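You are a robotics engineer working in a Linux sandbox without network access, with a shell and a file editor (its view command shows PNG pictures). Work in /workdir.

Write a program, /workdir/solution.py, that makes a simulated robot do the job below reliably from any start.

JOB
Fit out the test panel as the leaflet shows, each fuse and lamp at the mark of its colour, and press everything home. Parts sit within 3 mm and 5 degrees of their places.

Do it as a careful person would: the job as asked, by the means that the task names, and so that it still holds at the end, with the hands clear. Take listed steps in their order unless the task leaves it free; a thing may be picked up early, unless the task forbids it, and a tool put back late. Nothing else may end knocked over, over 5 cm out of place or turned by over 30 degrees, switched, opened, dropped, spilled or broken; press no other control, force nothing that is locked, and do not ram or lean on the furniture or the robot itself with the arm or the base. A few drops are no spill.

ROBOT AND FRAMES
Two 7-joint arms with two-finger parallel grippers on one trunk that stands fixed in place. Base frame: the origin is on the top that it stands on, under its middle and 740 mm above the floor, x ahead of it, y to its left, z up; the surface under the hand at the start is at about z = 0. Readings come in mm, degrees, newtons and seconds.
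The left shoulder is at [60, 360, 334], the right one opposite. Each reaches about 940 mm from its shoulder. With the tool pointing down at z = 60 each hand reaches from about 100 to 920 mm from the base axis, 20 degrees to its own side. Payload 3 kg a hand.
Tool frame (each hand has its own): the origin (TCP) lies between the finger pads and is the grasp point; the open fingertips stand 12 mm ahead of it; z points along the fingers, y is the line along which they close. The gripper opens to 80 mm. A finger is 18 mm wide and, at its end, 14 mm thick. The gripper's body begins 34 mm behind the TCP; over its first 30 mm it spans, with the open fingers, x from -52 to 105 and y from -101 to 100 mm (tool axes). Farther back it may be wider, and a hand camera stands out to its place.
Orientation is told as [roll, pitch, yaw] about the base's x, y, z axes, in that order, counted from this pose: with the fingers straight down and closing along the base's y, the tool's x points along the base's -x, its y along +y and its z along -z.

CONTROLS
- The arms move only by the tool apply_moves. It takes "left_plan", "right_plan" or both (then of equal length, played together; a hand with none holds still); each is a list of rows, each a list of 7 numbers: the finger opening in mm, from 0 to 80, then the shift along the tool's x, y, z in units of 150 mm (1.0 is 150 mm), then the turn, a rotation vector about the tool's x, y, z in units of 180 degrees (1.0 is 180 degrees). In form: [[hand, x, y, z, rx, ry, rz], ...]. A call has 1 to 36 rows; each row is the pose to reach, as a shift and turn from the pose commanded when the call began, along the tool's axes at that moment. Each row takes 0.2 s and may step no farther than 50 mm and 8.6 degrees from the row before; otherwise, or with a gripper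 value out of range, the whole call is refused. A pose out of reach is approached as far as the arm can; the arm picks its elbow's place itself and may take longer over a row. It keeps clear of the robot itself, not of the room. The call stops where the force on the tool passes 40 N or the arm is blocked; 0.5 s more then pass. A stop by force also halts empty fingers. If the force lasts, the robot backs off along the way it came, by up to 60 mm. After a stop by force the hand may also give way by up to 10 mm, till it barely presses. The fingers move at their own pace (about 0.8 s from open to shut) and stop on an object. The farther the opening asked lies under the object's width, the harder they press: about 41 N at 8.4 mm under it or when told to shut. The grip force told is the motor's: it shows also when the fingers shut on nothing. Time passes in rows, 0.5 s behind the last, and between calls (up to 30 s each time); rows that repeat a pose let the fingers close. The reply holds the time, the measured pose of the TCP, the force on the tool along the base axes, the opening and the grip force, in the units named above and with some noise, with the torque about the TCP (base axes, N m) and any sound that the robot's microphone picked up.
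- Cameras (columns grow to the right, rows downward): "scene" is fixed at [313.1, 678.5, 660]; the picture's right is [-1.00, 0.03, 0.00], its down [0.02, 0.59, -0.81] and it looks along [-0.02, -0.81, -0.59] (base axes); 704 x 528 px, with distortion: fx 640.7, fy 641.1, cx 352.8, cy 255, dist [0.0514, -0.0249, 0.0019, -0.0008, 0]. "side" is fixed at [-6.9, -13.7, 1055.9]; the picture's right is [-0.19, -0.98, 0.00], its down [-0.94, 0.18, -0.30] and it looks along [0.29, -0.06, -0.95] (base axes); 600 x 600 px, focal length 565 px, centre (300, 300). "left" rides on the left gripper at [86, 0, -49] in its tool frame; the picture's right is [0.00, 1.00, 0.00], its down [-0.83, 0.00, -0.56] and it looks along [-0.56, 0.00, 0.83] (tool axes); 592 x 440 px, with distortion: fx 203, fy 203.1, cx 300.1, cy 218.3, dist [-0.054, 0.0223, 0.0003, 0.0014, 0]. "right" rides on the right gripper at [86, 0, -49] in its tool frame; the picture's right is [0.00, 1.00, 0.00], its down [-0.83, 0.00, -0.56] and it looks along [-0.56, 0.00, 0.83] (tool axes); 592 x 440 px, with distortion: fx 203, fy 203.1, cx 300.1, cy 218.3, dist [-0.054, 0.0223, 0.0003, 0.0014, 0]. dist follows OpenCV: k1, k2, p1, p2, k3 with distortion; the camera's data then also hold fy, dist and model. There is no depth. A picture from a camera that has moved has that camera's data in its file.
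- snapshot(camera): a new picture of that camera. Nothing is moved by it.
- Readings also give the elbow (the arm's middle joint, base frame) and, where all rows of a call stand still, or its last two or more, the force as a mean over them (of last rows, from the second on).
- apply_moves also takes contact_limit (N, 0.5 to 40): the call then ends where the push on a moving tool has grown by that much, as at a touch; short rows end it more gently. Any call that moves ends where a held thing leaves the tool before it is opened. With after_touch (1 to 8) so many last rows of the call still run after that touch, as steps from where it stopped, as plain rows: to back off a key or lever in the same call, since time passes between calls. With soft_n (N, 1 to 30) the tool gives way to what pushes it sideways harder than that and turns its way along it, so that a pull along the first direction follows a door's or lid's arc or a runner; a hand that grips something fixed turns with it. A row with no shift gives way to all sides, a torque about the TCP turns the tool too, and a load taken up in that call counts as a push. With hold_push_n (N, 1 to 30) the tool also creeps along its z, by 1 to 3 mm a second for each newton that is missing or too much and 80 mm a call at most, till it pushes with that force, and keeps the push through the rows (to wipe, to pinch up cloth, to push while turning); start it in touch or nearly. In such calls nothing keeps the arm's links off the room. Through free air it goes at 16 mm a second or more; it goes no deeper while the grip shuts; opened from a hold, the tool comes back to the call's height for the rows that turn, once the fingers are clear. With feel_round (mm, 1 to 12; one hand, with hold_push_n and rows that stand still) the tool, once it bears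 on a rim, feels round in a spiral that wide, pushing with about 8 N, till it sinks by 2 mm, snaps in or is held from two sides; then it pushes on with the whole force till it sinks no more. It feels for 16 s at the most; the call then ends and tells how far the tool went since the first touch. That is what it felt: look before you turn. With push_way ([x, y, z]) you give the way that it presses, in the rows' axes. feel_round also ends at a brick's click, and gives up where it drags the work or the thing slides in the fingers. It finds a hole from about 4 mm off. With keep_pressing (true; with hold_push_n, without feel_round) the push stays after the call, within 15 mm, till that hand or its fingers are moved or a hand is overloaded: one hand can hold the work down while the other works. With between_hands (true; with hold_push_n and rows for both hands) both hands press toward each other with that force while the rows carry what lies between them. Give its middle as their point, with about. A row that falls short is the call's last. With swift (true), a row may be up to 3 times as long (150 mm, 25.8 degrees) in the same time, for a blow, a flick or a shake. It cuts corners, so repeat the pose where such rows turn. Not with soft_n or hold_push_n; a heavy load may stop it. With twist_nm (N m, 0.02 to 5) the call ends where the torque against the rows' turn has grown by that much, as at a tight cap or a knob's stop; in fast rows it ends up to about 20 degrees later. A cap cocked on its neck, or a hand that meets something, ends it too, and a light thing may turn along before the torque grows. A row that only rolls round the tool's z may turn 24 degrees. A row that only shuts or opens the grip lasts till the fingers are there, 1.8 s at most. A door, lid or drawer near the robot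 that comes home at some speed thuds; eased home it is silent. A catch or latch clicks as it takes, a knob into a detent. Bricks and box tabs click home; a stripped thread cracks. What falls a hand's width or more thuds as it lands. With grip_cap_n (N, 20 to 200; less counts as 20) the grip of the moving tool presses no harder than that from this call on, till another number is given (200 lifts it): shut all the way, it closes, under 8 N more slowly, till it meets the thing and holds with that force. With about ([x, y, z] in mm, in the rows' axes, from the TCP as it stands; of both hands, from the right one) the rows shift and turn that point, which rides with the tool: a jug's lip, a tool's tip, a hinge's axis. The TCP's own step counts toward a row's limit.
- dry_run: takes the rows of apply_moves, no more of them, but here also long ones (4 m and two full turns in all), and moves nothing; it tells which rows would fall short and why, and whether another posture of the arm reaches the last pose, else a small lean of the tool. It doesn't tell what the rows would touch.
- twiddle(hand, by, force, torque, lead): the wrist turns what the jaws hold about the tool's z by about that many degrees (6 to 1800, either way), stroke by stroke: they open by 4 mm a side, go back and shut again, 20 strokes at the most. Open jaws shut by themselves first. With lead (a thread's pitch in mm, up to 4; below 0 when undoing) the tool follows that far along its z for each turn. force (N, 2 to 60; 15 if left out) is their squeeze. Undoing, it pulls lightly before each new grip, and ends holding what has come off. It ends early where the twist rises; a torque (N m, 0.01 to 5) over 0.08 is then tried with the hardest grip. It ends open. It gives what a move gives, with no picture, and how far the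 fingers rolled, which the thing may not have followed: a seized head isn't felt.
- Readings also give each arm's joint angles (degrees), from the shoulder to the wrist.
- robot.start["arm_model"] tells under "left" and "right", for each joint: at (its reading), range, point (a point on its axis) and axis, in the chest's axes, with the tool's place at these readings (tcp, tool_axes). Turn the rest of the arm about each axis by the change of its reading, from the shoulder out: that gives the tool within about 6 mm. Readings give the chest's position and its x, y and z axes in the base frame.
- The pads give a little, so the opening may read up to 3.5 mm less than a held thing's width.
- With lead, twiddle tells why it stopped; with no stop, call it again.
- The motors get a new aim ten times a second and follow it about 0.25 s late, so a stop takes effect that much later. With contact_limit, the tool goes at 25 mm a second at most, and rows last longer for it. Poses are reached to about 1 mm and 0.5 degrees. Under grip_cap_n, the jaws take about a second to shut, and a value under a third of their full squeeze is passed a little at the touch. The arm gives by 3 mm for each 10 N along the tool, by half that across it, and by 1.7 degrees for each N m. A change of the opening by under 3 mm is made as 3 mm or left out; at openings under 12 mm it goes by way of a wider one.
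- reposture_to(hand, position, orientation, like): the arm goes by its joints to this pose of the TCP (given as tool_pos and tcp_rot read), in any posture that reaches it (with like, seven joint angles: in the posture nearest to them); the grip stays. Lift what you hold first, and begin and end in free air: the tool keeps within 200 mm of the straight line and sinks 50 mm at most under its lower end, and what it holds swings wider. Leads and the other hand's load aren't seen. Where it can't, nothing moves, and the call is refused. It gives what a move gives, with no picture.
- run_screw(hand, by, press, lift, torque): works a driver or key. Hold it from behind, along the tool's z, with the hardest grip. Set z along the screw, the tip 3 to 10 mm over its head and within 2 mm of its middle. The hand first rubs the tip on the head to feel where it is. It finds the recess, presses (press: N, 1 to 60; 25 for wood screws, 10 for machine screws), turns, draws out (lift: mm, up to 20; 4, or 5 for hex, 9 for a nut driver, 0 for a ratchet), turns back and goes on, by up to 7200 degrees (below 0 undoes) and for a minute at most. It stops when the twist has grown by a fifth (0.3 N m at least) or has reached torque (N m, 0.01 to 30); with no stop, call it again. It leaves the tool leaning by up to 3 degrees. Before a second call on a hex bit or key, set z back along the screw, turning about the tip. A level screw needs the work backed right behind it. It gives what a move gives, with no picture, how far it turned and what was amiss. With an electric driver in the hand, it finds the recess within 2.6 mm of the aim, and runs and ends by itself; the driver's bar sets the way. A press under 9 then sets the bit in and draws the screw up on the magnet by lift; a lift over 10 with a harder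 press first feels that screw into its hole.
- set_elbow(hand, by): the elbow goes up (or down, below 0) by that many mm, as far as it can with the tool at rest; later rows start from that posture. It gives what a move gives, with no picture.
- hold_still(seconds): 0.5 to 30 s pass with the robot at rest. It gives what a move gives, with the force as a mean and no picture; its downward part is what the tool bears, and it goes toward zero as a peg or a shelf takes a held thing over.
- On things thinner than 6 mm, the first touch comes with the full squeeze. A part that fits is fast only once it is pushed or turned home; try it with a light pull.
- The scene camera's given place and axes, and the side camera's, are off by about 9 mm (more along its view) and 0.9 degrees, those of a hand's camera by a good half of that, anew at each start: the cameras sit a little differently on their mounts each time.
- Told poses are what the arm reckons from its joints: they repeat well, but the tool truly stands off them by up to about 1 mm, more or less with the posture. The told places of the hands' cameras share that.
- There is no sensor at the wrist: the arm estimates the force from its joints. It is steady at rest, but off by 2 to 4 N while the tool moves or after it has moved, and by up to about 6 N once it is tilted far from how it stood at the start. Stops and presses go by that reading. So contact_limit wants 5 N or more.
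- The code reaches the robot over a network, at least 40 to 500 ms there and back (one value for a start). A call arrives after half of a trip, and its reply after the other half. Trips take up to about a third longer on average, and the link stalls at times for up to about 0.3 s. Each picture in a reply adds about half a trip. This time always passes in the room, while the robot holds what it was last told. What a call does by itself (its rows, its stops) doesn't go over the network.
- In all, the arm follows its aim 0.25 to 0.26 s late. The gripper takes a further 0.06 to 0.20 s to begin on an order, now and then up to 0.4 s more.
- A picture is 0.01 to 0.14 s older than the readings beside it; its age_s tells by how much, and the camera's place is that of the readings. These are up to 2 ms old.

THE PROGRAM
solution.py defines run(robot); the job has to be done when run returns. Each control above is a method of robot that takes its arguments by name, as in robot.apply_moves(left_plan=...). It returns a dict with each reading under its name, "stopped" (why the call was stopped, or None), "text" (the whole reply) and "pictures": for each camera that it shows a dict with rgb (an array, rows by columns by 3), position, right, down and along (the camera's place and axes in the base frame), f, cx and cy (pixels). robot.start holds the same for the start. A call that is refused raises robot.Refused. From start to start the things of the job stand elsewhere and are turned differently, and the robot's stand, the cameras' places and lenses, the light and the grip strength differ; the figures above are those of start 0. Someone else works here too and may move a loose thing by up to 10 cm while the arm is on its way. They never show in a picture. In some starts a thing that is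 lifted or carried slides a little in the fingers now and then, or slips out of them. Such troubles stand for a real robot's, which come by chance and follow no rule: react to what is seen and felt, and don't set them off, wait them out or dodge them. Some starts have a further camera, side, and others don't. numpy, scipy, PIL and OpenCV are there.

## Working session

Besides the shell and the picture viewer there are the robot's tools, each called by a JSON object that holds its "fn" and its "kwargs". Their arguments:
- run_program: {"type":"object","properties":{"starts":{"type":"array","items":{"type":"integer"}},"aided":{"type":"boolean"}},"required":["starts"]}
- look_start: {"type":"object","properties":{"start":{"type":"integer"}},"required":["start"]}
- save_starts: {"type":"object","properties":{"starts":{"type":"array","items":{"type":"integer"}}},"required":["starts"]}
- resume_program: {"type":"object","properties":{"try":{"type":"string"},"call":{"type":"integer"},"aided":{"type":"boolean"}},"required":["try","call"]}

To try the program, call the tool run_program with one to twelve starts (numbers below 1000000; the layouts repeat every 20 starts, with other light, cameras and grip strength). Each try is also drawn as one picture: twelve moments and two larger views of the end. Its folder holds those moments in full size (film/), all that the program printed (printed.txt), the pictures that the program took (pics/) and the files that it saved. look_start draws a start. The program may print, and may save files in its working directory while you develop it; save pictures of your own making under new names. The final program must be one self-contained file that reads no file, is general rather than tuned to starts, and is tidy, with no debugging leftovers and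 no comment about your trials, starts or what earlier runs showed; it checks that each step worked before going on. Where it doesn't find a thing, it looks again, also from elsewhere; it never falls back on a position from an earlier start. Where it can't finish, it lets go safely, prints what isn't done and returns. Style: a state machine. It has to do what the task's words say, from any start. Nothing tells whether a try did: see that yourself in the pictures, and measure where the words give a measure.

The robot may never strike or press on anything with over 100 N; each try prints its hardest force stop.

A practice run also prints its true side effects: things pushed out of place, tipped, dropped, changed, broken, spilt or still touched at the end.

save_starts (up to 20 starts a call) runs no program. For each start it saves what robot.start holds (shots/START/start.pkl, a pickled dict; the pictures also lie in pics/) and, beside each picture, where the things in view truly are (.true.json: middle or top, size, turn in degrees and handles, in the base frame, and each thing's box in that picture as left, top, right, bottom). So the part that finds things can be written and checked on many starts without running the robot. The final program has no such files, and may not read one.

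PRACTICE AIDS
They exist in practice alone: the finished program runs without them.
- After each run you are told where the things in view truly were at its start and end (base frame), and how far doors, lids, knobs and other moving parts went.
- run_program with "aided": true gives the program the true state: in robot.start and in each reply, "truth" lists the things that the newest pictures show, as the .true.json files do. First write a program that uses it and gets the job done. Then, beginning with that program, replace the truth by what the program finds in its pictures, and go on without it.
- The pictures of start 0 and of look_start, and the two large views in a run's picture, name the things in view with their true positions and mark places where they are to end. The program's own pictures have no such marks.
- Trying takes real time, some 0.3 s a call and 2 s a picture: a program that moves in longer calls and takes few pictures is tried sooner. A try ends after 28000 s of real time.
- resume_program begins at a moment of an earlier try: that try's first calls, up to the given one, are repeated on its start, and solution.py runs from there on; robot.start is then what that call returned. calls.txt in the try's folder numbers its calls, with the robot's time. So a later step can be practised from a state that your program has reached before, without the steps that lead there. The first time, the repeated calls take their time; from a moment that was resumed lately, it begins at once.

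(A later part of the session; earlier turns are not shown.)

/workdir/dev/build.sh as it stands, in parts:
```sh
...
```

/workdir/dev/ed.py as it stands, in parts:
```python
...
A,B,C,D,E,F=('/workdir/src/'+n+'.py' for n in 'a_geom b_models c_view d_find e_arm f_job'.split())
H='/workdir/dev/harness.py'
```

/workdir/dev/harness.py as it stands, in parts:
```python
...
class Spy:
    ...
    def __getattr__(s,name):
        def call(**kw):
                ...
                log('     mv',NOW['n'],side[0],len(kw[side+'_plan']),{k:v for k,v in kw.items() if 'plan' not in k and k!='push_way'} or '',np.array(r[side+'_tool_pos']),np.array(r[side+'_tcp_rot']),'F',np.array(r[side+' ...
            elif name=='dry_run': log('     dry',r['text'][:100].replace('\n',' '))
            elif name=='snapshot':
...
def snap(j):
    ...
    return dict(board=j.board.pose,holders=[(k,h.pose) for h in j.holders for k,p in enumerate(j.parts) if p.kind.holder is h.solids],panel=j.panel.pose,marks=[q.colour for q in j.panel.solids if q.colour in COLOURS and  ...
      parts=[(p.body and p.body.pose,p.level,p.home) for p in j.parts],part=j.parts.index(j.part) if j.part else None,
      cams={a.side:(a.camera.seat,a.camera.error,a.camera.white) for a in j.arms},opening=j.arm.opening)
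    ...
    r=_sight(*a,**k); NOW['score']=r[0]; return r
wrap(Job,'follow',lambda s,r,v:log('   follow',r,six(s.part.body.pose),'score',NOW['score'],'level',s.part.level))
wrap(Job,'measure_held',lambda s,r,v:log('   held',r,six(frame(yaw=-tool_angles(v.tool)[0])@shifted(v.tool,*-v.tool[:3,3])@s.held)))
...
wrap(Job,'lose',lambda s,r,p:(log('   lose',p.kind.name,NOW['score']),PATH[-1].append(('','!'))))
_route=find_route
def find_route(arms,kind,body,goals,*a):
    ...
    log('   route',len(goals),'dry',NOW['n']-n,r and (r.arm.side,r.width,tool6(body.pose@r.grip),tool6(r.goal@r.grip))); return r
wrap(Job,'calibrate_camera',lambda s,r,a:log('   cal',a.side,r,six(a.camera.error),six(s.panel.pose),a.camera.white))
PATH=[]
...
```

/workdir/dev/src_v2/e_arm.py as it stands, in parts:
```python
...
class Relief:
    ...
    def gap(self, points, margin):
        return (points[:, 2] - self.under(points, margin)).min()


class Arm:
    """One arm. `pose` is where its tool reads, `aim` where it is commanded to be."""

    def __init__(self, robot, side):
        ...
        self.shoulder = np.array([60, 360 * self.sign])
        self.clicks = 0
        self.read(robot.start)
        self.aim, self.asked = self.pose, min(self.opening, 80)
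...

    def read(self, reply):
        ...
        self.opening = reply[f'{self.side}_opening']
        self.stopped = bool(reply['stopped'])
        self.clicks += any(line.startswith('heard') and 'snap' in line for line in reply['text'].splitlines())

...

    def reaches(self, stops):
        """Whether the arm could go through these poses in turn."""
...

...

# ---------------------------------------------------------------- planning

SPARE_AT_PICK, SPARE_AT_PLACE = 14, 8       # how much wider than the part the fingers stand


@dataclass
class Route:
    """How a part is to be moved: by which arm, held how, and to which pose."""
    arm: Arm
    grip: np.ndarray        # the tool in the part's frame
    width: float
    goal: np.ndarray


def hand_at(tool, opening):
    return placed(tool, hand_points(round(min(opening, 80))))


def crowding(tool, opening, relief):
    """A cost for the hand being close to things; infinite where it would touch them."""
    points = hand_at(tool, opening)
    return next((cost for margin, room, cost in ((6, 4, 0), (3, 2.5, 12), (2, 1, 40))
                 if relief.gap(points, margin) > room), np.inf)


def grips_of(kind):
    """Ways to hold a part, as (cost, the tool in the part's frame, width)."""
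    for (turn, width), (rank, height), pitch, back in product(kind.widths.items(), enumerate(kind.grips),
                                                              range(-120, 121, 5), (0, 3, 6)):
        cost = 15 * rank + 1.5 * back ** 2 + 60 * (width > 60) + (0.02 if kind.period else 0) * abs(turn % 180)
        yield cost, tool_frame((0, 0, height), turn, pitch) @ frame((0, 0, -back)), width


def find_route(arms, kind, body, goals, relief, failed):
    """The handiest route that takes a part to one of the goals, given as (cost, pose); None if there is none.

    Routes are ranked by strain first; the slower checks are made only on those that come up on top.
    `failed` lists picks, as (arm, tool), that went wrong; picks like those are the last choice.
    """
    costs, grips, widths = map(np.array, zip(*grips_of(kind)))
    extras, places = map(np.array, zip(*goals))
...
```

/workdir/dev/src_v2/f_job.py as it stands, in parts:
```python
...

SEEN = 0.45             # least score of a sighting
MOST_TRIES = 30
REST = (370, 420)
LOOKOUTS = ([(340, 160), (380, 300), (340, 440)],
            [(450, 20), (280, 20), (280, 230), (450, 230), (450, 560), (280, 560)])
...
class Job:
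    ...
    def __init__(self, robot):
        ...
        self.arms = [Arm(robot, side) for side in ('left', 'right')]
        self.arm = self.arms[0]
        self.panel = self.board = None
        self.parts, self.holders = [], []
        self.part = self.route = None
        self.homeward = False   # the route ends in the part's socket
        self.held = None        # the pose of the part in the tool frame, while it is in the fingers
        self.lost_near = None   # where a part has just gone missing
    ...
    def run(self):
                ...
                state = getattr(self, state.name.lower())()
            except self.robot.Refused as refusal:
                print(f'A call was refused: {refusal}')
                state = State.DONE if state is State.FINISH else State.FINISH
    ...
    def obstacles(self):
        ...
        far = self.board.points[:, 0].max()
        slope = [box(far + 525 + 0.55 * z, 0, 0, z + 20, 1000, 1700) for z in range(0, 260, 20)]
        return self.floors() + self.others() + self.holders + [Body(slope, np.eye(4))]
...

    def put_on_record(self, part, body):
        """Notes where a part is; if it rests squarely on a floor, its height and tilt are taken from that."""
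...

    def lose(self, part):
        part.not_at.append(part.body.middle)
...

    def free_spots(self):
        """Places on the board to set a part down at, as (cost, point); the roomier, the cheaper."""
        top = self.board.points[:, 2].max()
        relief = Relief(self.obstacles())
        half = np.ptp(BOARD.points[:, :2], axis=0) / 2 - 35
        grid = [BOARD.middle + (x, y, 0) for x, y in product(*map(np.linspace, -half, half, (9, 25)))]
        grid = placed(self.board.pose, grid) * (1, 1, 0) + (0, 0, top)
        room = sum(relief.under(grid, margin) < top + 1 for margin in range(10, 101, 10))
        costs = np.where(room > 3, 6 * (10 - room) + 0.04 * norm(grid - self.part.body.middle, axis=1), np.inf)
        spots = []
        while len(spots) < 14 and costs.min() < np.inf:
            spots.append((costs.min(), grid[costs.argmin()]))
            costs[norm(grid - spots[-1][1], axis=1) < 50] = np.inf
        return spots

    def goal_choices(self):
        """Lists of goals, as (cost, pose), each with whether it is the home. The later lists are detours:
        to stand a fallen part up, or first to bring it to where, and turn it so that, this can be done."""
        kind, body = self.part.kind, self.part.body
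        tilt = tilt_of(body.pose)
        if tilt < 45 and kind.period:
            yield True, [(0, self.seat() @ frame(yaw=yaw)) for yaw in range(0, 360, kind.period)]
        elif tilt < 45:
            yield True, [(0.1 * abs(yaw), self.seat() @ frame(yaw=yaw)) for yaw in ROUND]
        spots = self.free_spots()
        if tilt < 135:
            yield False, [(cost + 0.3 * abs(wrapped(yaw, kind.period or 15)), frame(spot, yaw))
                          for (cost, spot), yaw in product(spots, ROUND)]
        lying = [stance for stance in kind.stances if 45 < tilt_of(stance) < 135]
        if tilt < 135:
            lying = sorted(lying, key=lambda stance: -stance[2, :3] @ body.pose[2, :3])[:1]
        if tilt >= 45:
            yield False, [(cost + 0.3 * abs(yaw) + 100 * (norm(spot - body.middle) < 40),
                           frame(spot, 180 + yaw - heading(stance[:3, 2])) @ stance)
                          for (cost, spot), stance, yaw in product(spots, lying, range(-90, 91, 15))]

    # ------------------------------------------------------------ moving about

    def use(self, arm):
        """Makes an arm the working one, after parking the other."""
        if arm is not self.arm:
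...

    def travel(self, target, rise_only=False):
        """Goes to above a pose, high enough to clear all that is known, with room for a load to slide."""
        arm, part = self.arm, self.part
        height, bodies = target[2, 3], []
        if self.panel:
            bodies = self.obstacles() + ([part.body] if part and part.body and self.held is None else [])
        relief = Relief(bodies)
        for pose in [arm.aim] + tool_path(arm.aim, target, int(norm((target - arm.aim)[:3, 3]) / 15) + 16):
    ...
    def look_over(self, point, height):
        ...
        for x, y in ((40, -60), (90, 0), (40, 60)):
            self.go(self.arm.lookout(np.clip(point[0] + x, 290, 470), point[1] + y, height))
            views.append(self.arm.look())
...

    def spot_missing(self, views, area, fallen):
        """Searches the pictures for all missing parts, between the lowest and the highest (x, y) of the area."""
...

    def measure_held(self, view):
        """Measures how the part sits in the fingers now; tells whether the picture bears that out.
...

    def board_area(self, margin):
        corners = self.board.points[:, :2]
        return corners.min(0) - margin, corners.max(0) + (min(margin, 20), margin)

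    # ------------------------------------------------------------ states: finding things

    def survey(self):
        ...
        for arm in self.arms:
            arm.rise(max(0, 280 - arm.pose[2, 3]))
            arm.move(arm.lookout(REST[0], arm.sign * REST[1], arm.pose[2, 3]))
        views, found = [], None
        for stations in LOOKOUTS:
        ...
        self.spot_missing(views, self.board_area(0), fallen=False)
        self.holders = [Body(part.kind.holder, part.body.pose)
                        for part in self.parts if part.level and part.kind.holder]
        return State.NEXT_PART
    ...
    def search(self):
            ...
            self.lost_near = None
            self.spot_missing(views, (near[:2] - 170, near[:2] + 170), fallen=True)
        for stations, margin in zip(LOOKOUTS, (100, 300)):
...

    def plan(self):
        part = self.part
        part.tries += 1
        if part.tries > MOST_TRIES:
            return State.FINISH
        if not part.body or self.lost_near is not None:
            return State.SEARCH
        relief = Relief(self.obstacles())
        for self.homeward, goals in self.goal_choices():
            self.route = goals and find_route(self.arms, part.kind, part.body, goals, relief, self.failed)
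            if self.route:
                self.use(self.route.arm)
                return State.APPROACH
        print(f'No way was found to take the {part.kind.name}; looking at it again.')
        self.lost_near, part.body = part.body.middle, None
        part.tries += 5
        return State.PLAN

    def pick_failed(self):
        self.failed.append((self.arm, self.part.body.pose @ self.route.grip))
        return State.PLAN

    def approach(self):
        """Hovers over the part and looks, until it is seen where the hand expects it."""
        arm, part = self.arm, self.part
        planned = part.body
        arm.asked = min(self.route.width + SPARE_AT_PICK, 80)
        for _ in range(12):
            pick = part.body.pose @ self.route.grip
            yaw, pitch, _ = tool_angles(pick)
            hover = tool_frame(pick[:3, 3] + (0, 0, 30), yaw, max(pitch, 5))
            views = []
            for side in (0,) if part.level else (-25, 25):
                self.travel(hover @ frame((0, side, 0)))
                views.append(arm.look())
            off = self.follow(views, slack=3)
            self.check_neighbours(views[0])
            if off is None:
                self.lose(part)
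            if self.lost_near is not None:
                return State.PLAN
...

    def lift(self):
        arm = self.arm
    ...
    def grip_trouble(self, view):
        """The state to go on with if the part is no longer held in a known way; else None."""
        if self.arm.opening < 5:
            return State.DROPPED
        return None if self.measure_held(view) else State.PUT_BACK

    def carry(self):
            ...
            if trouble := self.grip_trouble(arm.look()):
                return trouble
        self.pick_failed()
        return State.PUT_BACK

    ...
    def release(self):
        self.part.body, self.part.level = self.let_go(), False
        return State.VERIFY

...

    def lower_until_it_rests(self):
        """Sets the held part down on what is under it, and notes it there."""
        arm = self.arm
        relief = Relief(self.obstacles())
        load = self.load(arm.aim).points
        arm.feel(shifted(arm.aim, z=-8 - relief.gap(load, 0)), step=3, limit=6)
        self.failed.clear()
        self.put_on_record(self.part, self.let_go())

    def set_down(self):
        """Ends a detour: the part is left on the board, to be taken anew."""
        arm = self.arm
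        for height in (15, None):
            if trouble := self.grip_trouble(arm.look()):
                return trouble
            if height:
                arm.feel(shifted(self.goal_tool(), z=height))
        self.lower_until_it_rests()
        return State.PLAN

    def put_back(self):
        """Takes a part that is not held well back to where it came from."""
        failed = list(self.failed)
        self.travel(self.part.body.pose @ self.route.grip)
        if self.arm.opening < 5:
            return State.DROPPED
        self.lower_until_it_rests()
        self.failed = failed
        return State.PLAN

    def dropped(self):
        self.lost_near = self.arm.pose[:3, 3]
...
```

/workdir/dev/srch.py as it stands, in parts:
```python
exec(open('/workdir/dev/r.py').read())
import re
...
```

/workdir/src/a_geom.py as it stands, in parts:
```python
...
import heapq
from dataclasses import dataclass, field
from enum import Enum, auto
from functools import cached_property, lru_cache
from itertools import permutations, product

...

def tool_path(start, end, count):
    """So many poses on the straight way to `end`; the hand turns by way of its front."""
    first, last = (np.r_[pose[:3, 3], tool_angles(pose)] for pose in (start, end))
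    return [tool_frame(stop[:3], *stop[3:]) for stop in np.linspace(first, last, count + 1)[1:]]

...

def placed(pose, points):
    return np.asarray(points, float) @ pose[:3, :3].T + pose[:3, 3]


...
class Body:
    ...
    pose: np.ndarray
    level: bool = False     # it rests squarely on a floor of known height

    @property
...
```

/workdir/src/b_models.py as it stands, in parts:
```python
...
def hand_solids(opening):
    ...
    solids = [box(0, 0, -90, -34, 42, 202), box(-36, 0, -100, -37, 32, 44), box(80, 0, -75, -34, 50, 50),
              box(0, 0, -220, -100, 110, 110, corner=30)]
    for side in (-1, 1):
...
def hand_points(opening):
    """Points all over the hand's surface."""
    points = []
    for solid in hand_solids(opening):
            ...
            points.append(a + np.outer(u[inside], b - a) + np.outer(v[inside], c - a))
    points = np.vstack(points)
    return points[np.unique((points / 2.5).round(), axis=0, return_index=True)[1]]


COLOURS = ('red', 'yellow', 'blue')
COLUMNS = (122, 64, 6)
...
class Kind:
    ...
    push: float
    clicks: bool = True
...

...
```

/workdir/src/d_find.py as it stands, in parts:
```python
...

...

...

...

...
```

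{"fn": "run_program", "kwargs": {"starts": [0]}}

```text
start 0: the program ran to its end; ended at 68 s after 535 calls; force stops 0; side effects: none; picture: runs/018_start0/film.png
truly, at the start (base frame, mm): big can capacitor middle [325.0, -355.0, 47.0], turned -90.0 degrees; small can capacitor middle [325.0, -435.0, 41.0], turned -90.0 degrees; red fuse middle [280.0, 159.0, 24.0], turned -90.0 degrees; yellow fuse middle [280.0, 94.0, 24.0], turned -90.0 degrees; blue fuse middle [280.0, 224.0, 24.0], turned -90.0 degrees; porcelain fuse cover middle [400.0, 225.0, 33.0], turned -90.0 degrees; porcelain fuse cover middle [400.0, 160.0, 33.0], turned -90.0 degrees; porcelain fuse cover middle [400.0, 95.0, 33.0], turned -90.0 degrees; red pilot lamp middle [205.0, 95.0, 31.0], turned -90.0 degrees; yellow pilot lamp middle [205.0, 225.0, 31.0], turned -90.0 degrees; blue pilot lamp middle [205.0, 160.0, 31.0], turned -90.0 degrees; mushroom knob middle [410.0, -395.0, 25.0], turned -90.0 degrees; plug-in relay middle [235.0, -355.0, 40.0], turned -90.0 degrees; plug-in relay middle [235.0, -435.0, 40.0], turned -90.0 degrees; test panel leaflet middle [599.0, -98.0, 133.0], turned -91.0 degrees; panel parts board middle [325.0, -120.0, 13.0], turned -90.0 degrees
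truly, at the end (base frame, mm): big can capacitor middle [325.0, -355.0, 47.0], turned -90.0 degrees; small can capacitor middle [325.0, -435.0, 41.0], turned -90.0 degrees; red fuse middle [280.0, 159.0, 24.0], turned -90.0 degrees; yellow fuse middle [280.0, 94.0, 24.0], turned -90.0 degrees; blue fuse middle [280.0, 224.0, 24.0], turned -90.0 degrees; porcelain fuse cover middle [400.0, 225.0, 33.0], turned -90.0 degrees; porcelain fuse cover middle [400.0, 160.0, 33.0], turned -90.0 degrees; porcelain fuse cover middle [400.0, 95.0, 33.0], turned -90.0 degrees; red pilot lamp middle [205.0, 95.0, 31.0], turned -90.0 degrees; yellow pilot lamp middle [205.0, 225.0, 31.0], turned -90.0 degrees; blue pilot lamp middle [205.0, 160.0, 31.0], turned -90.0 degrees; mushroom knob middle [410.0, -395.0, 25.0], turned -90.0 degrees; plug-in relay middle [235.0, -355.0, 40.0], turned -90.0 degrees; plug-in relay middle [235.0, -435.0, 40.0], turned -90.0 degrees; towel middle [123.0, 600.0, 20.0], its own corners [[53.0, 642.0, 1.0], [11.0, 548.0, 16.0], [268.0, 559.0, 1.0], [219.0, 688.0, 1.0]], 28% lying open; test panel middle [280.0, -120.0, 36.0], turned -90.0 degrees
[3.2, -18.1, -12.0, 149.7, -7.0, 73.2, -3.8] [-2.9, -17.8, -6.0, 149.7, -5.3, 73.1, -5.5]
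left (400, 380, 35)
 -40 #####################
 -25 #####################
  40 #####################
  55 #####################
  65 #####################
left (450, 240, 47)
 -40 ####################.
 -25 #####################
  40 #####################
  55 #####################
  65 #####################
left (330, 130, 47)
 -40 #######..###.###.....
 -25 ##################...
  40 ####################.
  55 ###################..
  65 ###################..
right (420, -620, 35)
 -40 #####################
 -25 #####################
  40 #####################
  55 ###################..
  65 ####################.
right (420, -300, 47)
 -40 #####################
 -25 #####################
  40 #####################
  55 #####################
  65 #####################
every row is in reach
t: 68.0
left_tool_pos: [369.6, 419.7, 240.4]
left_tcp_rot: [0.2, 25.1, -0.1]
left_contact_force: [-2.9, -0.2, 1.4]
left_moment: [-0.12, -0.31, 0.07]
left_opening: 80.0
left_gripper_force: 0.1
left_joint angles: [2.6, -18.2, -11.2, 149.8, -7.1, 73.3, -3.9]
left_elbow: [39.1, 377.0, 658.9]
right_tool_pos: [370.0, -420.3, 240.3]
right_tcp_rot: [0.2, 25.1, 0.0]
right_contact_force: [-1.4, -2.0, -1.7]
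right_moment: [0.26, -0.16, -0.34]
right_opening: 80.0
right_gripper_force: 0.1
right_joint angles: [-2.9, -17.9, -6.0, 149.7, -5.3, 73.1, -5.5]
right_elbow: [41.0, -368.1, 659.9]
chest position: [-0.1, -0.1, 333.9]
chest axes: [[1.0, 0.0, 0.0], [0.0, 1.0, 0.0], [0.0, 0.0, 1.0]]
[[-164.0, 164.0], [-99.0, 99.0], [-164.0, 164.0], [6.0, 174.0], [-164.0, 164.0], [-33.0, 179.0], [-209.0, 119.0]]
```

```bash
cd /workdir; cat > dev/p1.py <<'E'
import sys; sys.path.insert(0,'/workdir/dev')
from ed import *
sub(A,"from itertools import permutations, product","from itertools import count, permutations, product")
sub(A,"""def placed(pose, points):
    return np.asarray(points, float) @ pose[:3, :3].T + pose[:3, 3]
""","""def placed(pose, points):
    return np.asarray(points, float) @ pose[:3, :3].T + pose[:3, 3]
""")
sub(A,'''def tool_path(start, end, count):
    """So many poses''','''def tool_path(start, end, steps):
    """So many poses''')
sub(A,"np.linspace(first, last, count + 1)","np.linspace(first, last, steps + 1)")
sub(B,"box(0, 0, -220, -100, 110, 110, corner=30)","box(0, 0, -290, -100, 110, 110, corner=30)")
sub(B,'''    """Points all over the hand's surface."""
    points = []''','''    """Points all over the hand's surface, and the few of them that are its outermost corners."""
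    points = []''')
sub(B,"""    points = np.vstack(points)
    return points[np.unique((points / 2.5).round(), axis=0, return_index=True)[1]]
""","""    points = np.vstack(points)
    corners = np.vstack([solid.points for solid in hand_solids(opening)])
    return (points[np.unique((points / 2.5).round(), axis=0, return_index=True)[1]],
            corners[ConvexHull(corners).vertices])
""")
sub(B,"""    clicks: bool = True
""","""    clicks: bool = True
    offsets: tuple = (0,)   # where along its x it can be held
""")
sub(B,"""180, {0: 13, 180: 13}, (13,), 13, 12, 22,
                holder=cradle,""","""180, {0: 13, 180: 13, 90: 51, -90: 51}, (13,), 13, 12, 22,
                offsets=(0, -12, 12), holder=cradle,""")
sub(C,"""        count = solid.rings.shape[1]
""","""        size = solid.rings.shape[1]
""")
sub(C,"""            first = rim % len(solid.rings) * count
            ring = np.arange(first, first + count)""","""            first = rim % len(solid.rings) * size
            ring = np.arange(first, first + size)""")
sub(D,"def nearest(self, point, count=3):","def nearest(self, point):")
sub(D,"[:count] if","[:3] if")
sub(D,"total, count = np.zeros(len(shifts)), 0","total, length = np.zeros(len(shifts)), 3")
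sub(D,"""                count += len(piece.points) * stands_out
        return total / (count + 3)""","""                length += len(piece.points) * stands_out
        return total / length""")
sub(D,"merit, count = 0, 3","merit, length = 0, 3")
sub(D,"count += max(","length += max(")
sub(D,"merit / count","merit / length")
s=open(E).read()
s=s[:s.index("# ---------------------------------------------------------------- planning")]+'''# ---------------------------------------------------------------- planning

SPARE_AT_PLACE = 8      # how much wider than the part the fingers open to let go


@dataclass
class Route:
    """How a part is to be moved: by which arm, held how, and to which pose."""
    arm: Arm
    grip: np.ndarray        # the tool in the part's frame
    width: float
    opening: float          # of the fingers on their way down
    goal: np.ndarray


def hand_at(tool, opening):
    return placed(tool, hand_points(round(min(opening, 80)))[0])


def crowding(tool, opening, relief):
    """A cost for the hand being close to things; infinite where it would touch them."""
    points = hand_at(tool, opening)
    return next((cost for margin, room, cost in ((6, 4, 0), (3, 2.5, 12), (2, 1, 40))
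                 if relief.gap(points, margin) > room), np.inf)


def corners_clear(tools, width, relief):
    """A quick first test of many poses of the hand."""
    corners = np.einsum('nij,kj->nki', tools[:, :3, :3], hand_points(round(width))[1]) + tools[:, None, :3, 3]
    return relief.gap(corners, 2) > 1


@lru_cache
def grips_of(kind):
    """Ways to hold a part, by its sides or by its ends: arrays of costs, tool poses in its frame, and widths."""
    holds = [(15 * rank + 4 * abs(x) + 60 * (width > 50), tool_frame((x, 0, height), turn), width)
             for (turn, width), (rank, height), x in product(kind.widths.items(), enumerate(kind.grips), kind.offsets)]
    heights = Body(kind.solids, np.eye(4)).points[:, 2]
    length = np.ptp(heights)
    holds += [(60, frame((0, 0, heights.min() + length / 2), roll=roll), length) for roll in (-90, 90)]
    leans = [(1.5 * back ** 2, frame(pitch=pitch) @ frame((0, 0, -back)))
             for pitch, back in product(range(-180, 180, 5), (0, 3, 6))]
    grips = [(cost + extra, hold @ lean, width) for (cost, hold, width), (extra, lean) in product(holds, leans)]
    return tuple(map(np.array, zip(*grips)))


class Planner:
    """Finds the handiest way to move a part.

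    `stages` are lists of goals, as (cost, pose). The first is the part's home; a goal of a later stage is a detour
    and counts only if a way leads on from it to the stage before. reaches(arm, poses) tries a path without moving.
    The search is best-first: each step yields (cost, next step), so slow checks are made only on leading routes.
    """
    MOST_EFFORT = 20000

    def __init__(self, kind, stages, relief, arms, reaches):
        self.kind, self.relief, self.arms, self.reaches = kind, relief, arms, reaches
        self.stages = [tuple(map(np.array, zip(*goals))) for goals in stages]
        self.costs, self.grips, self.widths = grips_of(kind)
        self.place_costs = lru_cache(None)(self.place_costs)
        self.leads_on = lru_cache(None)(self.leads_on)
        self.in_reach = {}
        self.effort = 0

    def route(self, body, stage, failed=()):
        """The best route to a stage, or None. Picks like the `failed` ones, given as (arm, tool), come last."""
        order = count()
        queue = [(0, next(order), self.picks(body, stage, failed))]
        while queue and self.effort < self.MOST_EFFORT:
            self.effort += 1
            step = heapq.heappop(queue)[2]
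            if isinstance(step, Route):
                return step
            for cost, onward in step:
                if cost < np.inf:
                    heapq.heappush(queue, (cost, next(order), onward))
        return None

    def place_costs(self, stage, arm, grip):
        extras, goals = self.stages[stage]
        return extras + arm.strain(goals @ self.grips[grip])

    def picks(self, body, stage, failed):
        tools = body.pose @ self.grips
        clear = corners_clear(tools, self.widths.min(), self.relief)
        for rank, arm in enumerate(self.arms):
            costs = self.costs + arm.strain(tools) + 10 * rank
            for tool in (tool for other, tool in failed if other is arm):
                costs += 80 * ((tools[:, :3, :3] * tool[:3, :3]).sum((1, 2)) > 2.93)
            for grip in np.flatnonzero(clear & (costs < np.inf)):
                yield costs[grip] + self.place_costs(stage, arm, grip).min(), self.places(costs[grip], body, stage, arm, grip)

    def places(self, cost, body, stage, arm, grip):
        pick, width, goals = body.pose @ self.grips[grip], self.widths[grip], self.stages[stage][1]
        costs = self.place_costs(stage, arm, grip)
        fitting = np.flatnonzero(costs < np.inf)
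        fitting = fitting[corners_clear(goals[fitting] @ self.grips[grip], width, self.relief)]
        if len(fitting):
            extra, opening = min((crowding(pick, width + spare, self.relief) + extra, min(width + spare, 80))
                                 for spare, extra in ((14, 0), (7, 35)))
            if extra < np.inf and not body.contains(hand_at(pick, opening), 1.5).any():
                for goal in fitting:
                    total, route = cost + extra + costs[goal], Route(arm, self.grips[grip], width, opening, goals[goal])
                    yield total, self.room(total, route, pick, stage, goal)

    def room(self, cost, route, pick, stage, goal):
        cost += crowding(route.goal @ route.grip, route.width + SPARE_AT_PLACE, self.relief)
        yield cost, self.way(cost, route, pick, stage, goal)

    def way(self, cost, route, pick, stage, goal):
        place = route.goal @ route.grip
        if (self.can_go(route.arm, pick) and self.can_go(route.arm, place) and self.can_go(route.arm, pick, place)
                and (stage == 0 or self.leads_on(stage, goal))):
            yield cost, route

    def can_go(self, arm, *tools):
        """Whether the arm can dip to these poses in turn; poses much alike get the same answer."""
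        key = (arm, *np.hstack([np.r_[tool[:3, 3] / 20, tool_angles(tool) / 5] for tool in tools]).round())
        if key not in self.in_reach:
            self.effort += 40
            path = [shifted(tool, z=z) for tool in tools for z in (80, 0, 80)]
            self.in_reach[key] = self.reaches(arm, path[:-1])
        return self.in_reach[key]

    def leads_on(self, stage, goal):
        body = Body(self.kind.solids, self.stages[stage][1][goal])
        self.effort += 200
        return self.route(self.kind.settled(body, self.relief.under(body.middle)), stage - 1) is not None
'''
open(E,'w').write(s)
sub(E,"return (points[:, 2] - self.under(points, margin)).min()","return (points[..., 2] - self.under(points, margin)).min(-1)")
sub(E,'''class Arm:
    """One arm.''','''class Stuck(Exception):
    """An arm cannot get out of the way."""


class Arm:
    """One arm.''')
sub(E,"""        self.clicks = 0
        self.read(robot.start)""","""        self.rest = self.lookout(370, 420 * self.sign)
        self.easy = None        # its joint angles when it first came to rest
        self.clicks = 0
        self.read(robot.start)""")
sub(E,"""        self.stopped = bool(reply['stopped'])
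""","""        self.joints = np.array(reply[f'{self.side}_joint angles'])
        self.stopped = bool(reply['stopped'])
""")
sub(E,'''    def reaches(self, stops):''','''    def is_at(self, pose):
        return norm((self.pose - pose)[:3, 3]) < 10 and norm(turn_between(self.pose, pose)) < 5

    def unwind(self):
        """Goes to rest by its joints, if it did not get there straight or if its posture has drifted."""
        if self.is_at(self.rest):
            self.easy = self.joints if self.easy is None else self.easy
            if np.abs(self.joints - self.easy).max() < 25:
                return
        self.rise(max(0, self.rest[2, 3] - self.aim[2, 3]))
        posture = {} if self.easy is None else {'like': self.easy.tolist()}
        with suppress(self.robot.Refused):
            self.read(self.robot.reposture_to(hand=self.side, position=self.rest[:3, 3].tolist(),
                                              orientation=tool_angles(self.rest)[::-1].tolist(), **posture))
            self.aim = self.pose
        if not self.is_at(self.rest):
            raise Stuck(f'the {self.side} arm cannot be parked')

    def reaches(self, stops):''')
sub(A,"from dataclasses import","from contextlib import suppress\nfrom dataclasses import")

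# ---- job
sub(F,"""    level: bool = False     # it rests squarely on a floor of known height
    home: bool""","""    sure: bool = False      # the way it stands or lies is known well
    home: bool""")
sub(F,"REST = (370, 420)\n","")
sub(F,"""            except self.robot.Refused as refusal:
                print(f'A call was refused: {refusal}')""","""            except (self.robot.Refused, Stuck) as trouble:
                print(f'Cannot go on: {trouble}')""")
sub(F,"slope = [box(far + 525 + 0.55 * z, 0, 0, z + 20, 1000, 1700) for z in range(0, 260, 20)]","slope = [box(far + 518 + 0.55 * z, 0, 0, z + 10, 1000, 1700) for z in range(0, 260, 10)]")
s=open(F).read()
a,b=s.index("    def put_on_record"),s.index("    def lose(")
s=s[:a]+s[b:]
a,b=s.index("    def free_spots"),s.index("    def travel(")
s=s[:a]+'''    def free_spots(self):
        """Places to set a part down at, on the board or on the table at its ends, as (cost, point)."""
        relief = Relief(self.obstacles())
        half = np.ptp(BOARD.points[:, :2], axis=0) / 2
        grid = [*product(*map(np.linspace, 25 - half, half - 25, (9, 25)), [0]),
                *product((30, 110), (-half[1] - 110, half[1] + 110), [0])]
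        grid = placed(self.board.pose, BOARD.middle + grid)
        grid[:, 2] = Relief([self.board]).under(grid)
        room = sum(relief.under(grid, margin) < grid[:, 2] + 1 for margin in range(10, 101, 10))
        costs = np.where(room > 3, 6 * (10 - room) + 0.04 * norm(grid - self.part.body.middle, axis=1), np.inf)
        spots = []
        while len(spots) < 24 and costs.min() < np.inf:
            spots.append((costs.min(), grid[costs.argmin()]))
            costs[norm(grid - spots[-1][1], axis=1) < 70] = np.inf
        return spots

    def goal_stages(self):
        """Where the part can be taken, as (cost, pose): home, upright on a free spot, or lying on one.

        Where the hand cannot get low enough, it is let go a little above the spot.
        """
        kind, spots = self.part.kind, self.free_spots()
        home = [(0.1 * abs(yaw) * (not kind.period), self.seat() @ frame(yaw=yaw))
                for yaw in ROUND if yaw % (kind.period or 15) == 0]
        upright = [(cost + 10 * fall, frame(spot + (0, 0, fall), yaw))
                   for (cost, spot), yaw, fall in product(spots, ROUND, (0, 6))]
        sides = [stance for stance in kind.stances if 45 < tilt_of(stance) < 135]
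        falls = (0, 10, 20) if tilt_of(self.part.body.pose) > 135 else (0,)
        lying = [(cost + 5 * fall, frame(spot + (0, 0, fall), yaw) @ stance)
                 for (cost, spot), yaw, fall, stance in product(spots[:12], ROUND[::3], falls, sides)]
        return [goals for goals in (home, upright, lying) if goals]

    # ------------------------------------------------------------ moving about

    def use(self, arm):
        """Makes an arm the working one, after parking the other."""
        if arm is not self.arm:
            self.park()
            self.arm = arm

    def park(self):
        if not self.arm.is_at(self.arm.rest):
            self.go(self.arm.rest)
        self.arm.unwind()

    def reaches(self, arm, poses):
        self.use(arm)
        return arm.reaches(poses)

'''+s[b:]
a,b=s.index("    def spot_missing"),s.index("    def measure_held")
s=s[:a]+'''    def area_around(self, low, high, margin):
        """The lowest and highest (x, y) to search; it ends at the leaflet's foot."""
        return low[:2] - margin, np.minimum(high[:2] + margin, (self.board.points[:, 0].max() + 20, np.inf))

    def board_area(self, margin):
        return self.area_around(self.board.points.min(0), self.board.points.max(0), margin)

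    def spot_missing(self, views, area, fallen):
        """Searches the pictures for all missing parts."""
        floor, sightings = Relief(self.floors()), []
        missing = [part for part in self.parts if not part.body]
        known = [self.panel] + [part.body for part in self.parts if part.body]
        for kind in dict.fromkeys(part.kind for part in missing):
            stances = kind.stances if fallen else [frame((0, 0, kind.raised))]
            not_at = [point for part in missing if part.kind is kind for point in part.not_at]
            sightings += [(score - 0.1 * sum(norm(body.middle - point) < 10 for point in not_at), kind, body)
                          for score, body in find_part(kind, views, stances, area, floor.under, known)]
        for score, kind, body in sorted(sightings, key=lambda entry: -entry[0]):
            part = next((part for part in missing if part.kind is kind and not part.body), None)
            free = all(norm(body.middle - other.body.middle) > 18 for other in self.parts if other.body)
            if part and free and score > SEEN:
                part.body, part.sure = body, body.level and not fallen

    def check_neighbours(self, view):
        """Counts as missing the waiting parts that this picture should show well, but does not."""
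        for part in self.parts:
            if part.body and part.sure and not part.home and part is not self.part:
                others = self.others(but=part)
                points = part.body.points
                if norm(part.body.middle - view.pose[:3, 3]) < 260 and view.shows(points, others[1:]).mean() > 0.9:
                    score, body = sighting(part.kind, part.body, [view], others, 3)
                    if score < 0.7 * SEEN or norm(body.middle - part.body.middle) > 6:
                        self.lose(part)

    def follow(self, views):
        """(score, body) of the part in work in close pictures; if there is doubt, all around it is searched."""
        part, others, floor = self.part, self.others(), Relief(self.floors()).under
        score, body = sighting(part.kind, part.body, views, others, 3, floor)
        if not part.sure:
            area = self.area_around(part.body.middle, part.body.middle, 120)
            for rival, elsewhere in find_part(part.kind, views, part.kind.stances, area, floor, others)[:1]:
                if rival > score + 0.04:
                    return rival, elsewhere
        return score, body

'''+s[b:]
a,b=s.index("    def board_area(self, margin):\n        corners"),s.index("    # ------------------------------------------------------------ states: finding things")
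s=s[:a]+s[b:]
a,b=s.index("    def plan(self):"),s.index("    def lift(self):")
s=s[:a]+'''    def plan(self):
        """Chooses the route: home if possible, else a detour that stands the part up or brings it to more room."""
        part = self.part
        part.tries += 1
        if part.tries > MOST_TRIES:
            return State.FINISH
        if not part.body or self.lost_near is not None:
            return State.SEARCH
        stages, relief = self.goal_stages(), Relief(self.obstacles())
        arms = sorted(self.arms, key=lambda arm: arm is not self.arm)
        for stage in range(int(tilt_of(part.body.pose) > 45), len(stages)):
            self.route = Planner(part.kind, stages, relief, arms, self.reaches).route(part.body, stage, self.failed)
            if self.route:
                self.homeward = stage == 0
                self.use(self.route.arm)
                return State.APPROACH
        self.park()
        self.lose(part)
        part.tries += 4
        return State.PLAN

    def pick_failed(self):
        self.failed.append((self.arm, self.part.body.pose @ self.route.grip))
        return State.PLAN

    def approach(self):
        """Hovers over the part and looks, until it is seen where the hand expects it."""
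        arm, part = self.arm, self.part
        planned = part.body
        arm.asked = self.route.opening
        for _ in range(8):
            pick = part.body.pose @ self.route.grip
            yaw, pitch, _ = tool_angles(pick)
            hover = tool_frame(pick[:3, 3] + (0, 0, 30), yaw, max(pitch, 5))
            views = []
            for side in (0,) if part.sure and part.body.level else (-25, 25):
                if not self.travel(hover @ frame((0, side, 0))):
                    return self.pick_failed()
                views.append(arm.look())
            score, body = self.follow(views)
            off = norm(body.middle - part.body.middle)
            self.check_neighbours(views[0])
            if len(views) == 1 and (score < PLAINLY_SEEN or off > 5):
                part.sure = False
                continue
            if score < SEEN:
                self.lose(part)
                return State.PLAN
            part.body, part.sure = body, True
            moved = norm(body.middle - planned.middle) > 5 or norm(turn_between(body.pose, planned.pose)) > 6
            if moved or self.lost_near is not None:
                return State.PLAN
            if off < 1.5:
                return State.GRASP
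        return State.PLAN

    def grasp(self):
        """Goes down round the part, looks once more, and shuts the fingers."""
        arm, part, route = self.arm, self.part, self.route
        target = part.body.pose @ route.grip
        if not self.travel(shifted(target, z=30)):
            return self.pick_failed()
        height = arm.aim[2, 3]
        if arm.feel(target, limit=10):
            score, body = sighting(part.kind, part.body, [arm.look()], self.others(), 0.7)
            seen = score > 0.7 * SEEN and norm(body.middle - part.body.middle) < 2
            if seen or self.failed:
                arm.set_fingers(0)
                if -4 < arm.opening - route.width < 2.5:
                    return self.taken(body if seen else part.body)
                arm.set_fingers(route.opening)
        arm.rise(height - arm.aim[2, 3])
        part.sure = False
        return self.pick_failed()

    def taken(self, body):
        """Notes how the part is held. One that stands in its socket already is pressed without lifting it."""
        self.held = inv(self.arm.pose) @ body.pose
        self.held[1, 3] -= placed(self.held, self.route.grip[:3, 3])[1]
        self.seatings = 0
        beside, above, turn = self.off_seat(body)
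        started = self.homeward and beside < 2 and above < self.part.kind.entry and turn < 8
        return State.PRESS if started else State.LIFT

'''+s[b:]
a,b=s.index("    def lower_until_it_rests"),s.index("    def dropped(")
s=s[:a]+'''    def lower_until_it_rests(self):
        """Sets the held part down on what is under it, as far as there is room for the hand, and notes it there."""
        arm, relief = self.arm, Relief(self.obstacles())
        way = min(relief.gap(self.load(arm.aim).points, 0) + 8,
                  relief.gap(hand_at(arm.aim, arm.opening + SPARE_AT_PLACE), 1))
        arm.feel(shifted(arm.aim, z=-max(way, 0)), step=3, limit=6)
        self.let_go()

    def set_down(self):
        """Ends a detour: the part is left on a free spot, to be taken anew."""
        self.measure_held(self.arm.look())
        self.travel(self.goal_tool())
        if self.arm.opening < 5:
            return State.DROPPED
        self.lower_until_it_rests()
        self.failed.clear()
        return State.PLAN

    def put_back(self):
        """Takes a part that is not held well back to where it came from."""
        self.pick_failed()
        self.travel(self.part.body.pose @ self.route.grip)
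        if self.arm.opening < 5:
            return State.DROPPED
        self.lower_until_it_rests()
        return State.PLAN

'''+s[b:]
open(F,'w').write(s)
sub(F,"SEEN = 0.45             # least score of a sighting\n","SEEN, PLAINLY_SEEN = 0.45, 0.6      # scores of a sighting\n")
sub(F,"""        arm = self.arm
        body, self.held = self.load(arm.pose), None
        arm.set_fingers(arm.opening + SPARE_AT_PLACE)
        arm.rise(35)
        return body
""","""        arm, part = self.arm, self.part
        part.body, part.sure, self.held = part.kind.unspun(self.load(arm.pose)), False, None
        arm.set_fingers(arm.opening + SPARE_AT_PLACE)
        arm.rise(35)
""")
sub(F,"        self.part.body, self.part.level = self.let_go(), False\n","        self.let_go()\n")
sub(F,"np.clip(point[0] + x, 290, 470)","np.clip(point[0] + x, 250, 470)")
sub(F,"""            arm.move(arm.lookout(REST[0], arm.sign * REST[1], arm.pose[2, 3]))
""","""            arm.move(shifted(arm.rest, z=arm.pose[2, 3] - arm.rest[2, 3]))
            arm.move(arm.rest)
            arm.unwind()
""")
sub(F,"""        self.holders = [Body(part.kind.holder, part.body.pose)
                        for part in self.parts if part.level and part.kind.holder]""","""        self.holders = [Body(part.kind.holder, frame(part.body.pose[:3, 3], heading(self.board.pose[:3, 0])))
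                        for part in self.parts if part.body and part.kind.holder]""")
sub(F,"self.spot_missing(views, (near[:2] - 170, near[:2] + 170), fallen=True)","self.spot_missing(views, self.area_around(near, near, 170), fallen=True)")
sub(F,'''        """The state to go on with if the part is no longer held in a known way; else None."""
        if self.arm.opening < 5:
            return State.DROPPED
        return None if self.measure_held(view) else State.PUT_BACK''','''        """The state to go on with if the part is lost, or is not held well enough for its socket; else None."""
        if self.arm.opening < 5:
            return State.DROPPED
        known = self.measure_held(view)
        return State.PUT_BACK if self.homeward and not known and len(self.failed) < 3 else None''')
sub(F,"""                return trouble
        self.pick_failed()
        return State.PUT_BACK""","""                return trouble
        return State.PUT_BACK""")
sub(F,"arm.rise(max(0, 280 - arm.pose[2, 3]))","arm.rise(max(0, 280 - arm.pose[2, 3]))")

# ---- harness
sub(H,"parts=[(p.body and p.body.pose,p.level,p.home) for p in j.parts]","parts=[(p.body and p.body.pose,p.body and p.body.level,p.home) for p in j.parts],sure=[p.sure for p in j.parts]")
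s=open(H).read()
L=s.split('\n')
L=[l for l in L if "put_on_record" not in l and "wrap(Job,'follow'" not in l]
s='\n'.join(L)
a,b=s.index("_route=find_route"),s.index("wrap(Job,'calibrate_camera'")
s=s[:a]+'''def where(b): return f"({b.middle[0]:.0f},{b.middle[1]:.0f},{b.middle[2]:.0f} t{tilt_of(b.pose):.0f} h{heading(b.pose[:3,2 if 45<tilt_of(b.pose)<135 else 0]):.0f}{'' if b.level else '~'})"
wrap(Job,'follow',lambda s,r,v:log('   follow',len(v),where(r[1]),'off',norm(r[1].middle-s.part.body.middle),'score',r[0]))
_spot=Job.spot_missing
def spot_missing(s,*a,**k):
    miss=[p for p in s.parts if not p.body]; _spot(s,*a,**k)
    for p in miss:
        log('   found',p.kind.name,p.body and where(p.body))
        if PATH and p.body and p is s.part: PATH[-1].append(('',where(p.body)))
Job.spot_missing=spot_missing
wrap(Job,'taken',lambda s,r,b:log('   taken score',NOW['score']))
_route=Planner.route; DEPTH=[0]
def route(s,body,stage,*a):
    n=NOW['n']; DEPTH[0]+=1
    try: r=_route(s,body,stage,*a)
    finally: DEPTH[0]-=1
    if not DEPTH[0]: log('   route',where(body),'stage',stage,'dry',NOW['n']-n,'effort',s.effort,r and (r.arm.side,round(r.width),round(r.opening),tool6(body.pose@r.grip).round(),tool6(r.goal@r.grip).round()))
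    return r
Planner.route=route
'''+s[b:]
s=s.replace("""            elif name=='dry_run'""","""            elif name=='reposture_to': log('     REPOSTURE',kw['hand'],r['text'].split('\\n')[-1][:100] if r['stopped'] else ''); PATH and PATH[-1].append(('','R'))
            elif name=='dry_run'""")
open(H,'w').write(s)
E
python dev/p1.py && dev/build.sh && python -m pyflakes src/*.py 2>/dev/null | head -0; cat src/*.py > /tmp/all.py; python -m pyflakes /tmp/all.py 2>&1 | head; awk 'length>120' /tmp/all.py
```

```text
1693 solution.py
python3.13: No module named pyflakes
                yield costs[grip] + self.place_costs(stage, arm, grip).min(), self.places(costs[grip], body, stage, arm, grip)
```

```bash
cd /workdir; python - <<'E'
import sys; sys.path.insert(0,'/workdir/dev')
from ed import *
sub(E,"""                yield costs[grip] + self.place_costs(stage, arm, grip).min(), self.places(costs[grip], body, stage, arm, grip)
""","""                least = self.place_costs(stage, arm, grip).min()
                yield costs[grip] + least, self.places(costs[grip], body, stage, arm, grip)
""")
E
cat > dev/y2.py <<'E'
import sys; sys.path.insert(0,'/workdir/dev')
exec(open('/workdir/dev/r.py').read())
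rng=np.random.default_rng(int(sys.argv[1]))
def mkarm(side):
    a=Arm.__new__(Arm); a.side=side; a.sign=1 if side=='left' else -1; a.shoulder=np.array([60,360*a.sign]); return a
arms=[mkarm('left'),mkarm('right')]
START=[(280,224),(280,94),(280,159),(400,95),(400,160),(400,225),(205,160),(205,225),(205,95),(325,-435),(325,-355),(410,-395),(235,-355),(235,-435)]
def world(k):
    j=Job.__new__(Job); marks=('red','yellow','blue')
    j.panel=Body(fittings(marks),frame((280,-120,36))); j.board=Body([BOARD],j.panel.pose); j.parts=parts_list(marks); j.holders=[]
    for i,(p,xy) in enumerate(zip(j.parts,START)):
        p.body=Body(p.kind.solids,frame((*xy,12+p.kind.raised)),True)
        if p.kind.holder: j.holders.append(Body(p.kind.holder,p.body.pose))
        if i<k: p.body.pose=j.panel.pose@p.seat; p.home=True
    j.part=j.parts[k]; return j
def where(b): return f"({b.middle[0]:.0f},{b.middle[1]:.0f},{b.middle[2]:.0f} t{tilt_of(b.pose):.0f} h{heading(b.pose[:3,2 if 45<tilt_of(b.pose)<135 else 0]):.0f})"
def t6(T): return np.r_[T[:3,3],tool_angles(T)[:2]].round().astype(int).tolist()
def plan(j):
    p=j.part; stages,relief=j.goal_stages(),Relief(j.obstacles())
    for stage in range(int(tilt_of(p.body.pose)>45),len(stages)):
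        pl=Planner(p.kind,stages,relief,arms,lambda a,q:True); r=pl.route(p.body,stage)
        if r: return stage,r,pl
    return None,None,pl
for k in map(int,sys.argv[3:]):
  for n in range(int(sys.argv[2])):
    j=world(k); p=j.part; rel=Relief(j.obstacles()); x0=np.array(START[k])
    while int(sys.argv[2])>1:
        st=p.kind.stances; st=st[rng.integers(len(st)>1,len(st))]
        xy=x0+rng.normal(0,40,2); g=rel.under(np.r_[xy,0])
        b=Body(p.kind.solids,frame((*xy,g),rng.uniform(-180,180))@st,True)
        pts=np.vstack([b.points,(b.points+b.middle)/2,(b.points+np.roll(b.points,1,0))/2])
        if g in (0,12) and (rel.under(pts,1)<=g).all() and rel.under(b.middle)==g: p.body=b; break
    t=time.time(); s=f'{p.kind.name} {where(p.body)}'
    for step in range(5):
        stage,r,pl=plan(j)
        if not r: s+=f' NONE e{pl.effort}'; break
        s+=f' | {stage}{r.arm.side[0]} w{r.width:.0f}+{r.opening-r.width:.0f} {t6(p.body.pose@r.grip)[3:]}>{t6(r.goal@r.grip)}'
        if stage==0: break
        b=Body(p.kind.solids,r.goal); p.body=p.kind.settled(b,rel.under(b.middle))
    print(s.replace(', ',','),f'{time.time()-t:.0f}s',flush=True)
E
timeout 500 python dev/y2.py 0 1 0 3 5 6 8 9 10 11 12 13
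```

```text
blue fuse (280,224,24 t0 h0) | 0r w13+14 [0,0]>[240,-114,62,0,0] 1s
fuse cover (400,95,34 t0 h0) | 0l w34+14 [0,15]>[240,-114,68,0,15] 0s
fuse cover (400,225,34 t0 h0) | 0l w34+14 [0,15]>[240,2,68,0,15] 0s
blue lamp (205,160,42 t0 h0) | 0r w21+14 [0,5]>[338,-114,68,0,5] 1s
red lamp (205,95,42 t0 h0) | 0l w21+14 [-30,15]>[338,2,68,0,15] 1s
small capacitor (325,-435,45 t0 h0) | 0r w26+14 [-15,15]>[338,-242,74,0,15] 1s
big capacitor (325,-355,53 t0 h0) | 0r w35+14 [-15,15]>[338,-178,86,0,15] 1s
knob (410,-395,30 t0 h0) | 0r w31+14 [0,10]>[278,-210,71,-15,10] 6s
relay (235,-355,54 t0 h0) | 0r w27+14 [0,30]>[218,-178,74,0,30] 0s
relay (235,-435,54 t0 h0) | 0r w27+14 [0,30]>[220,-242,77,0,30] 0s
```

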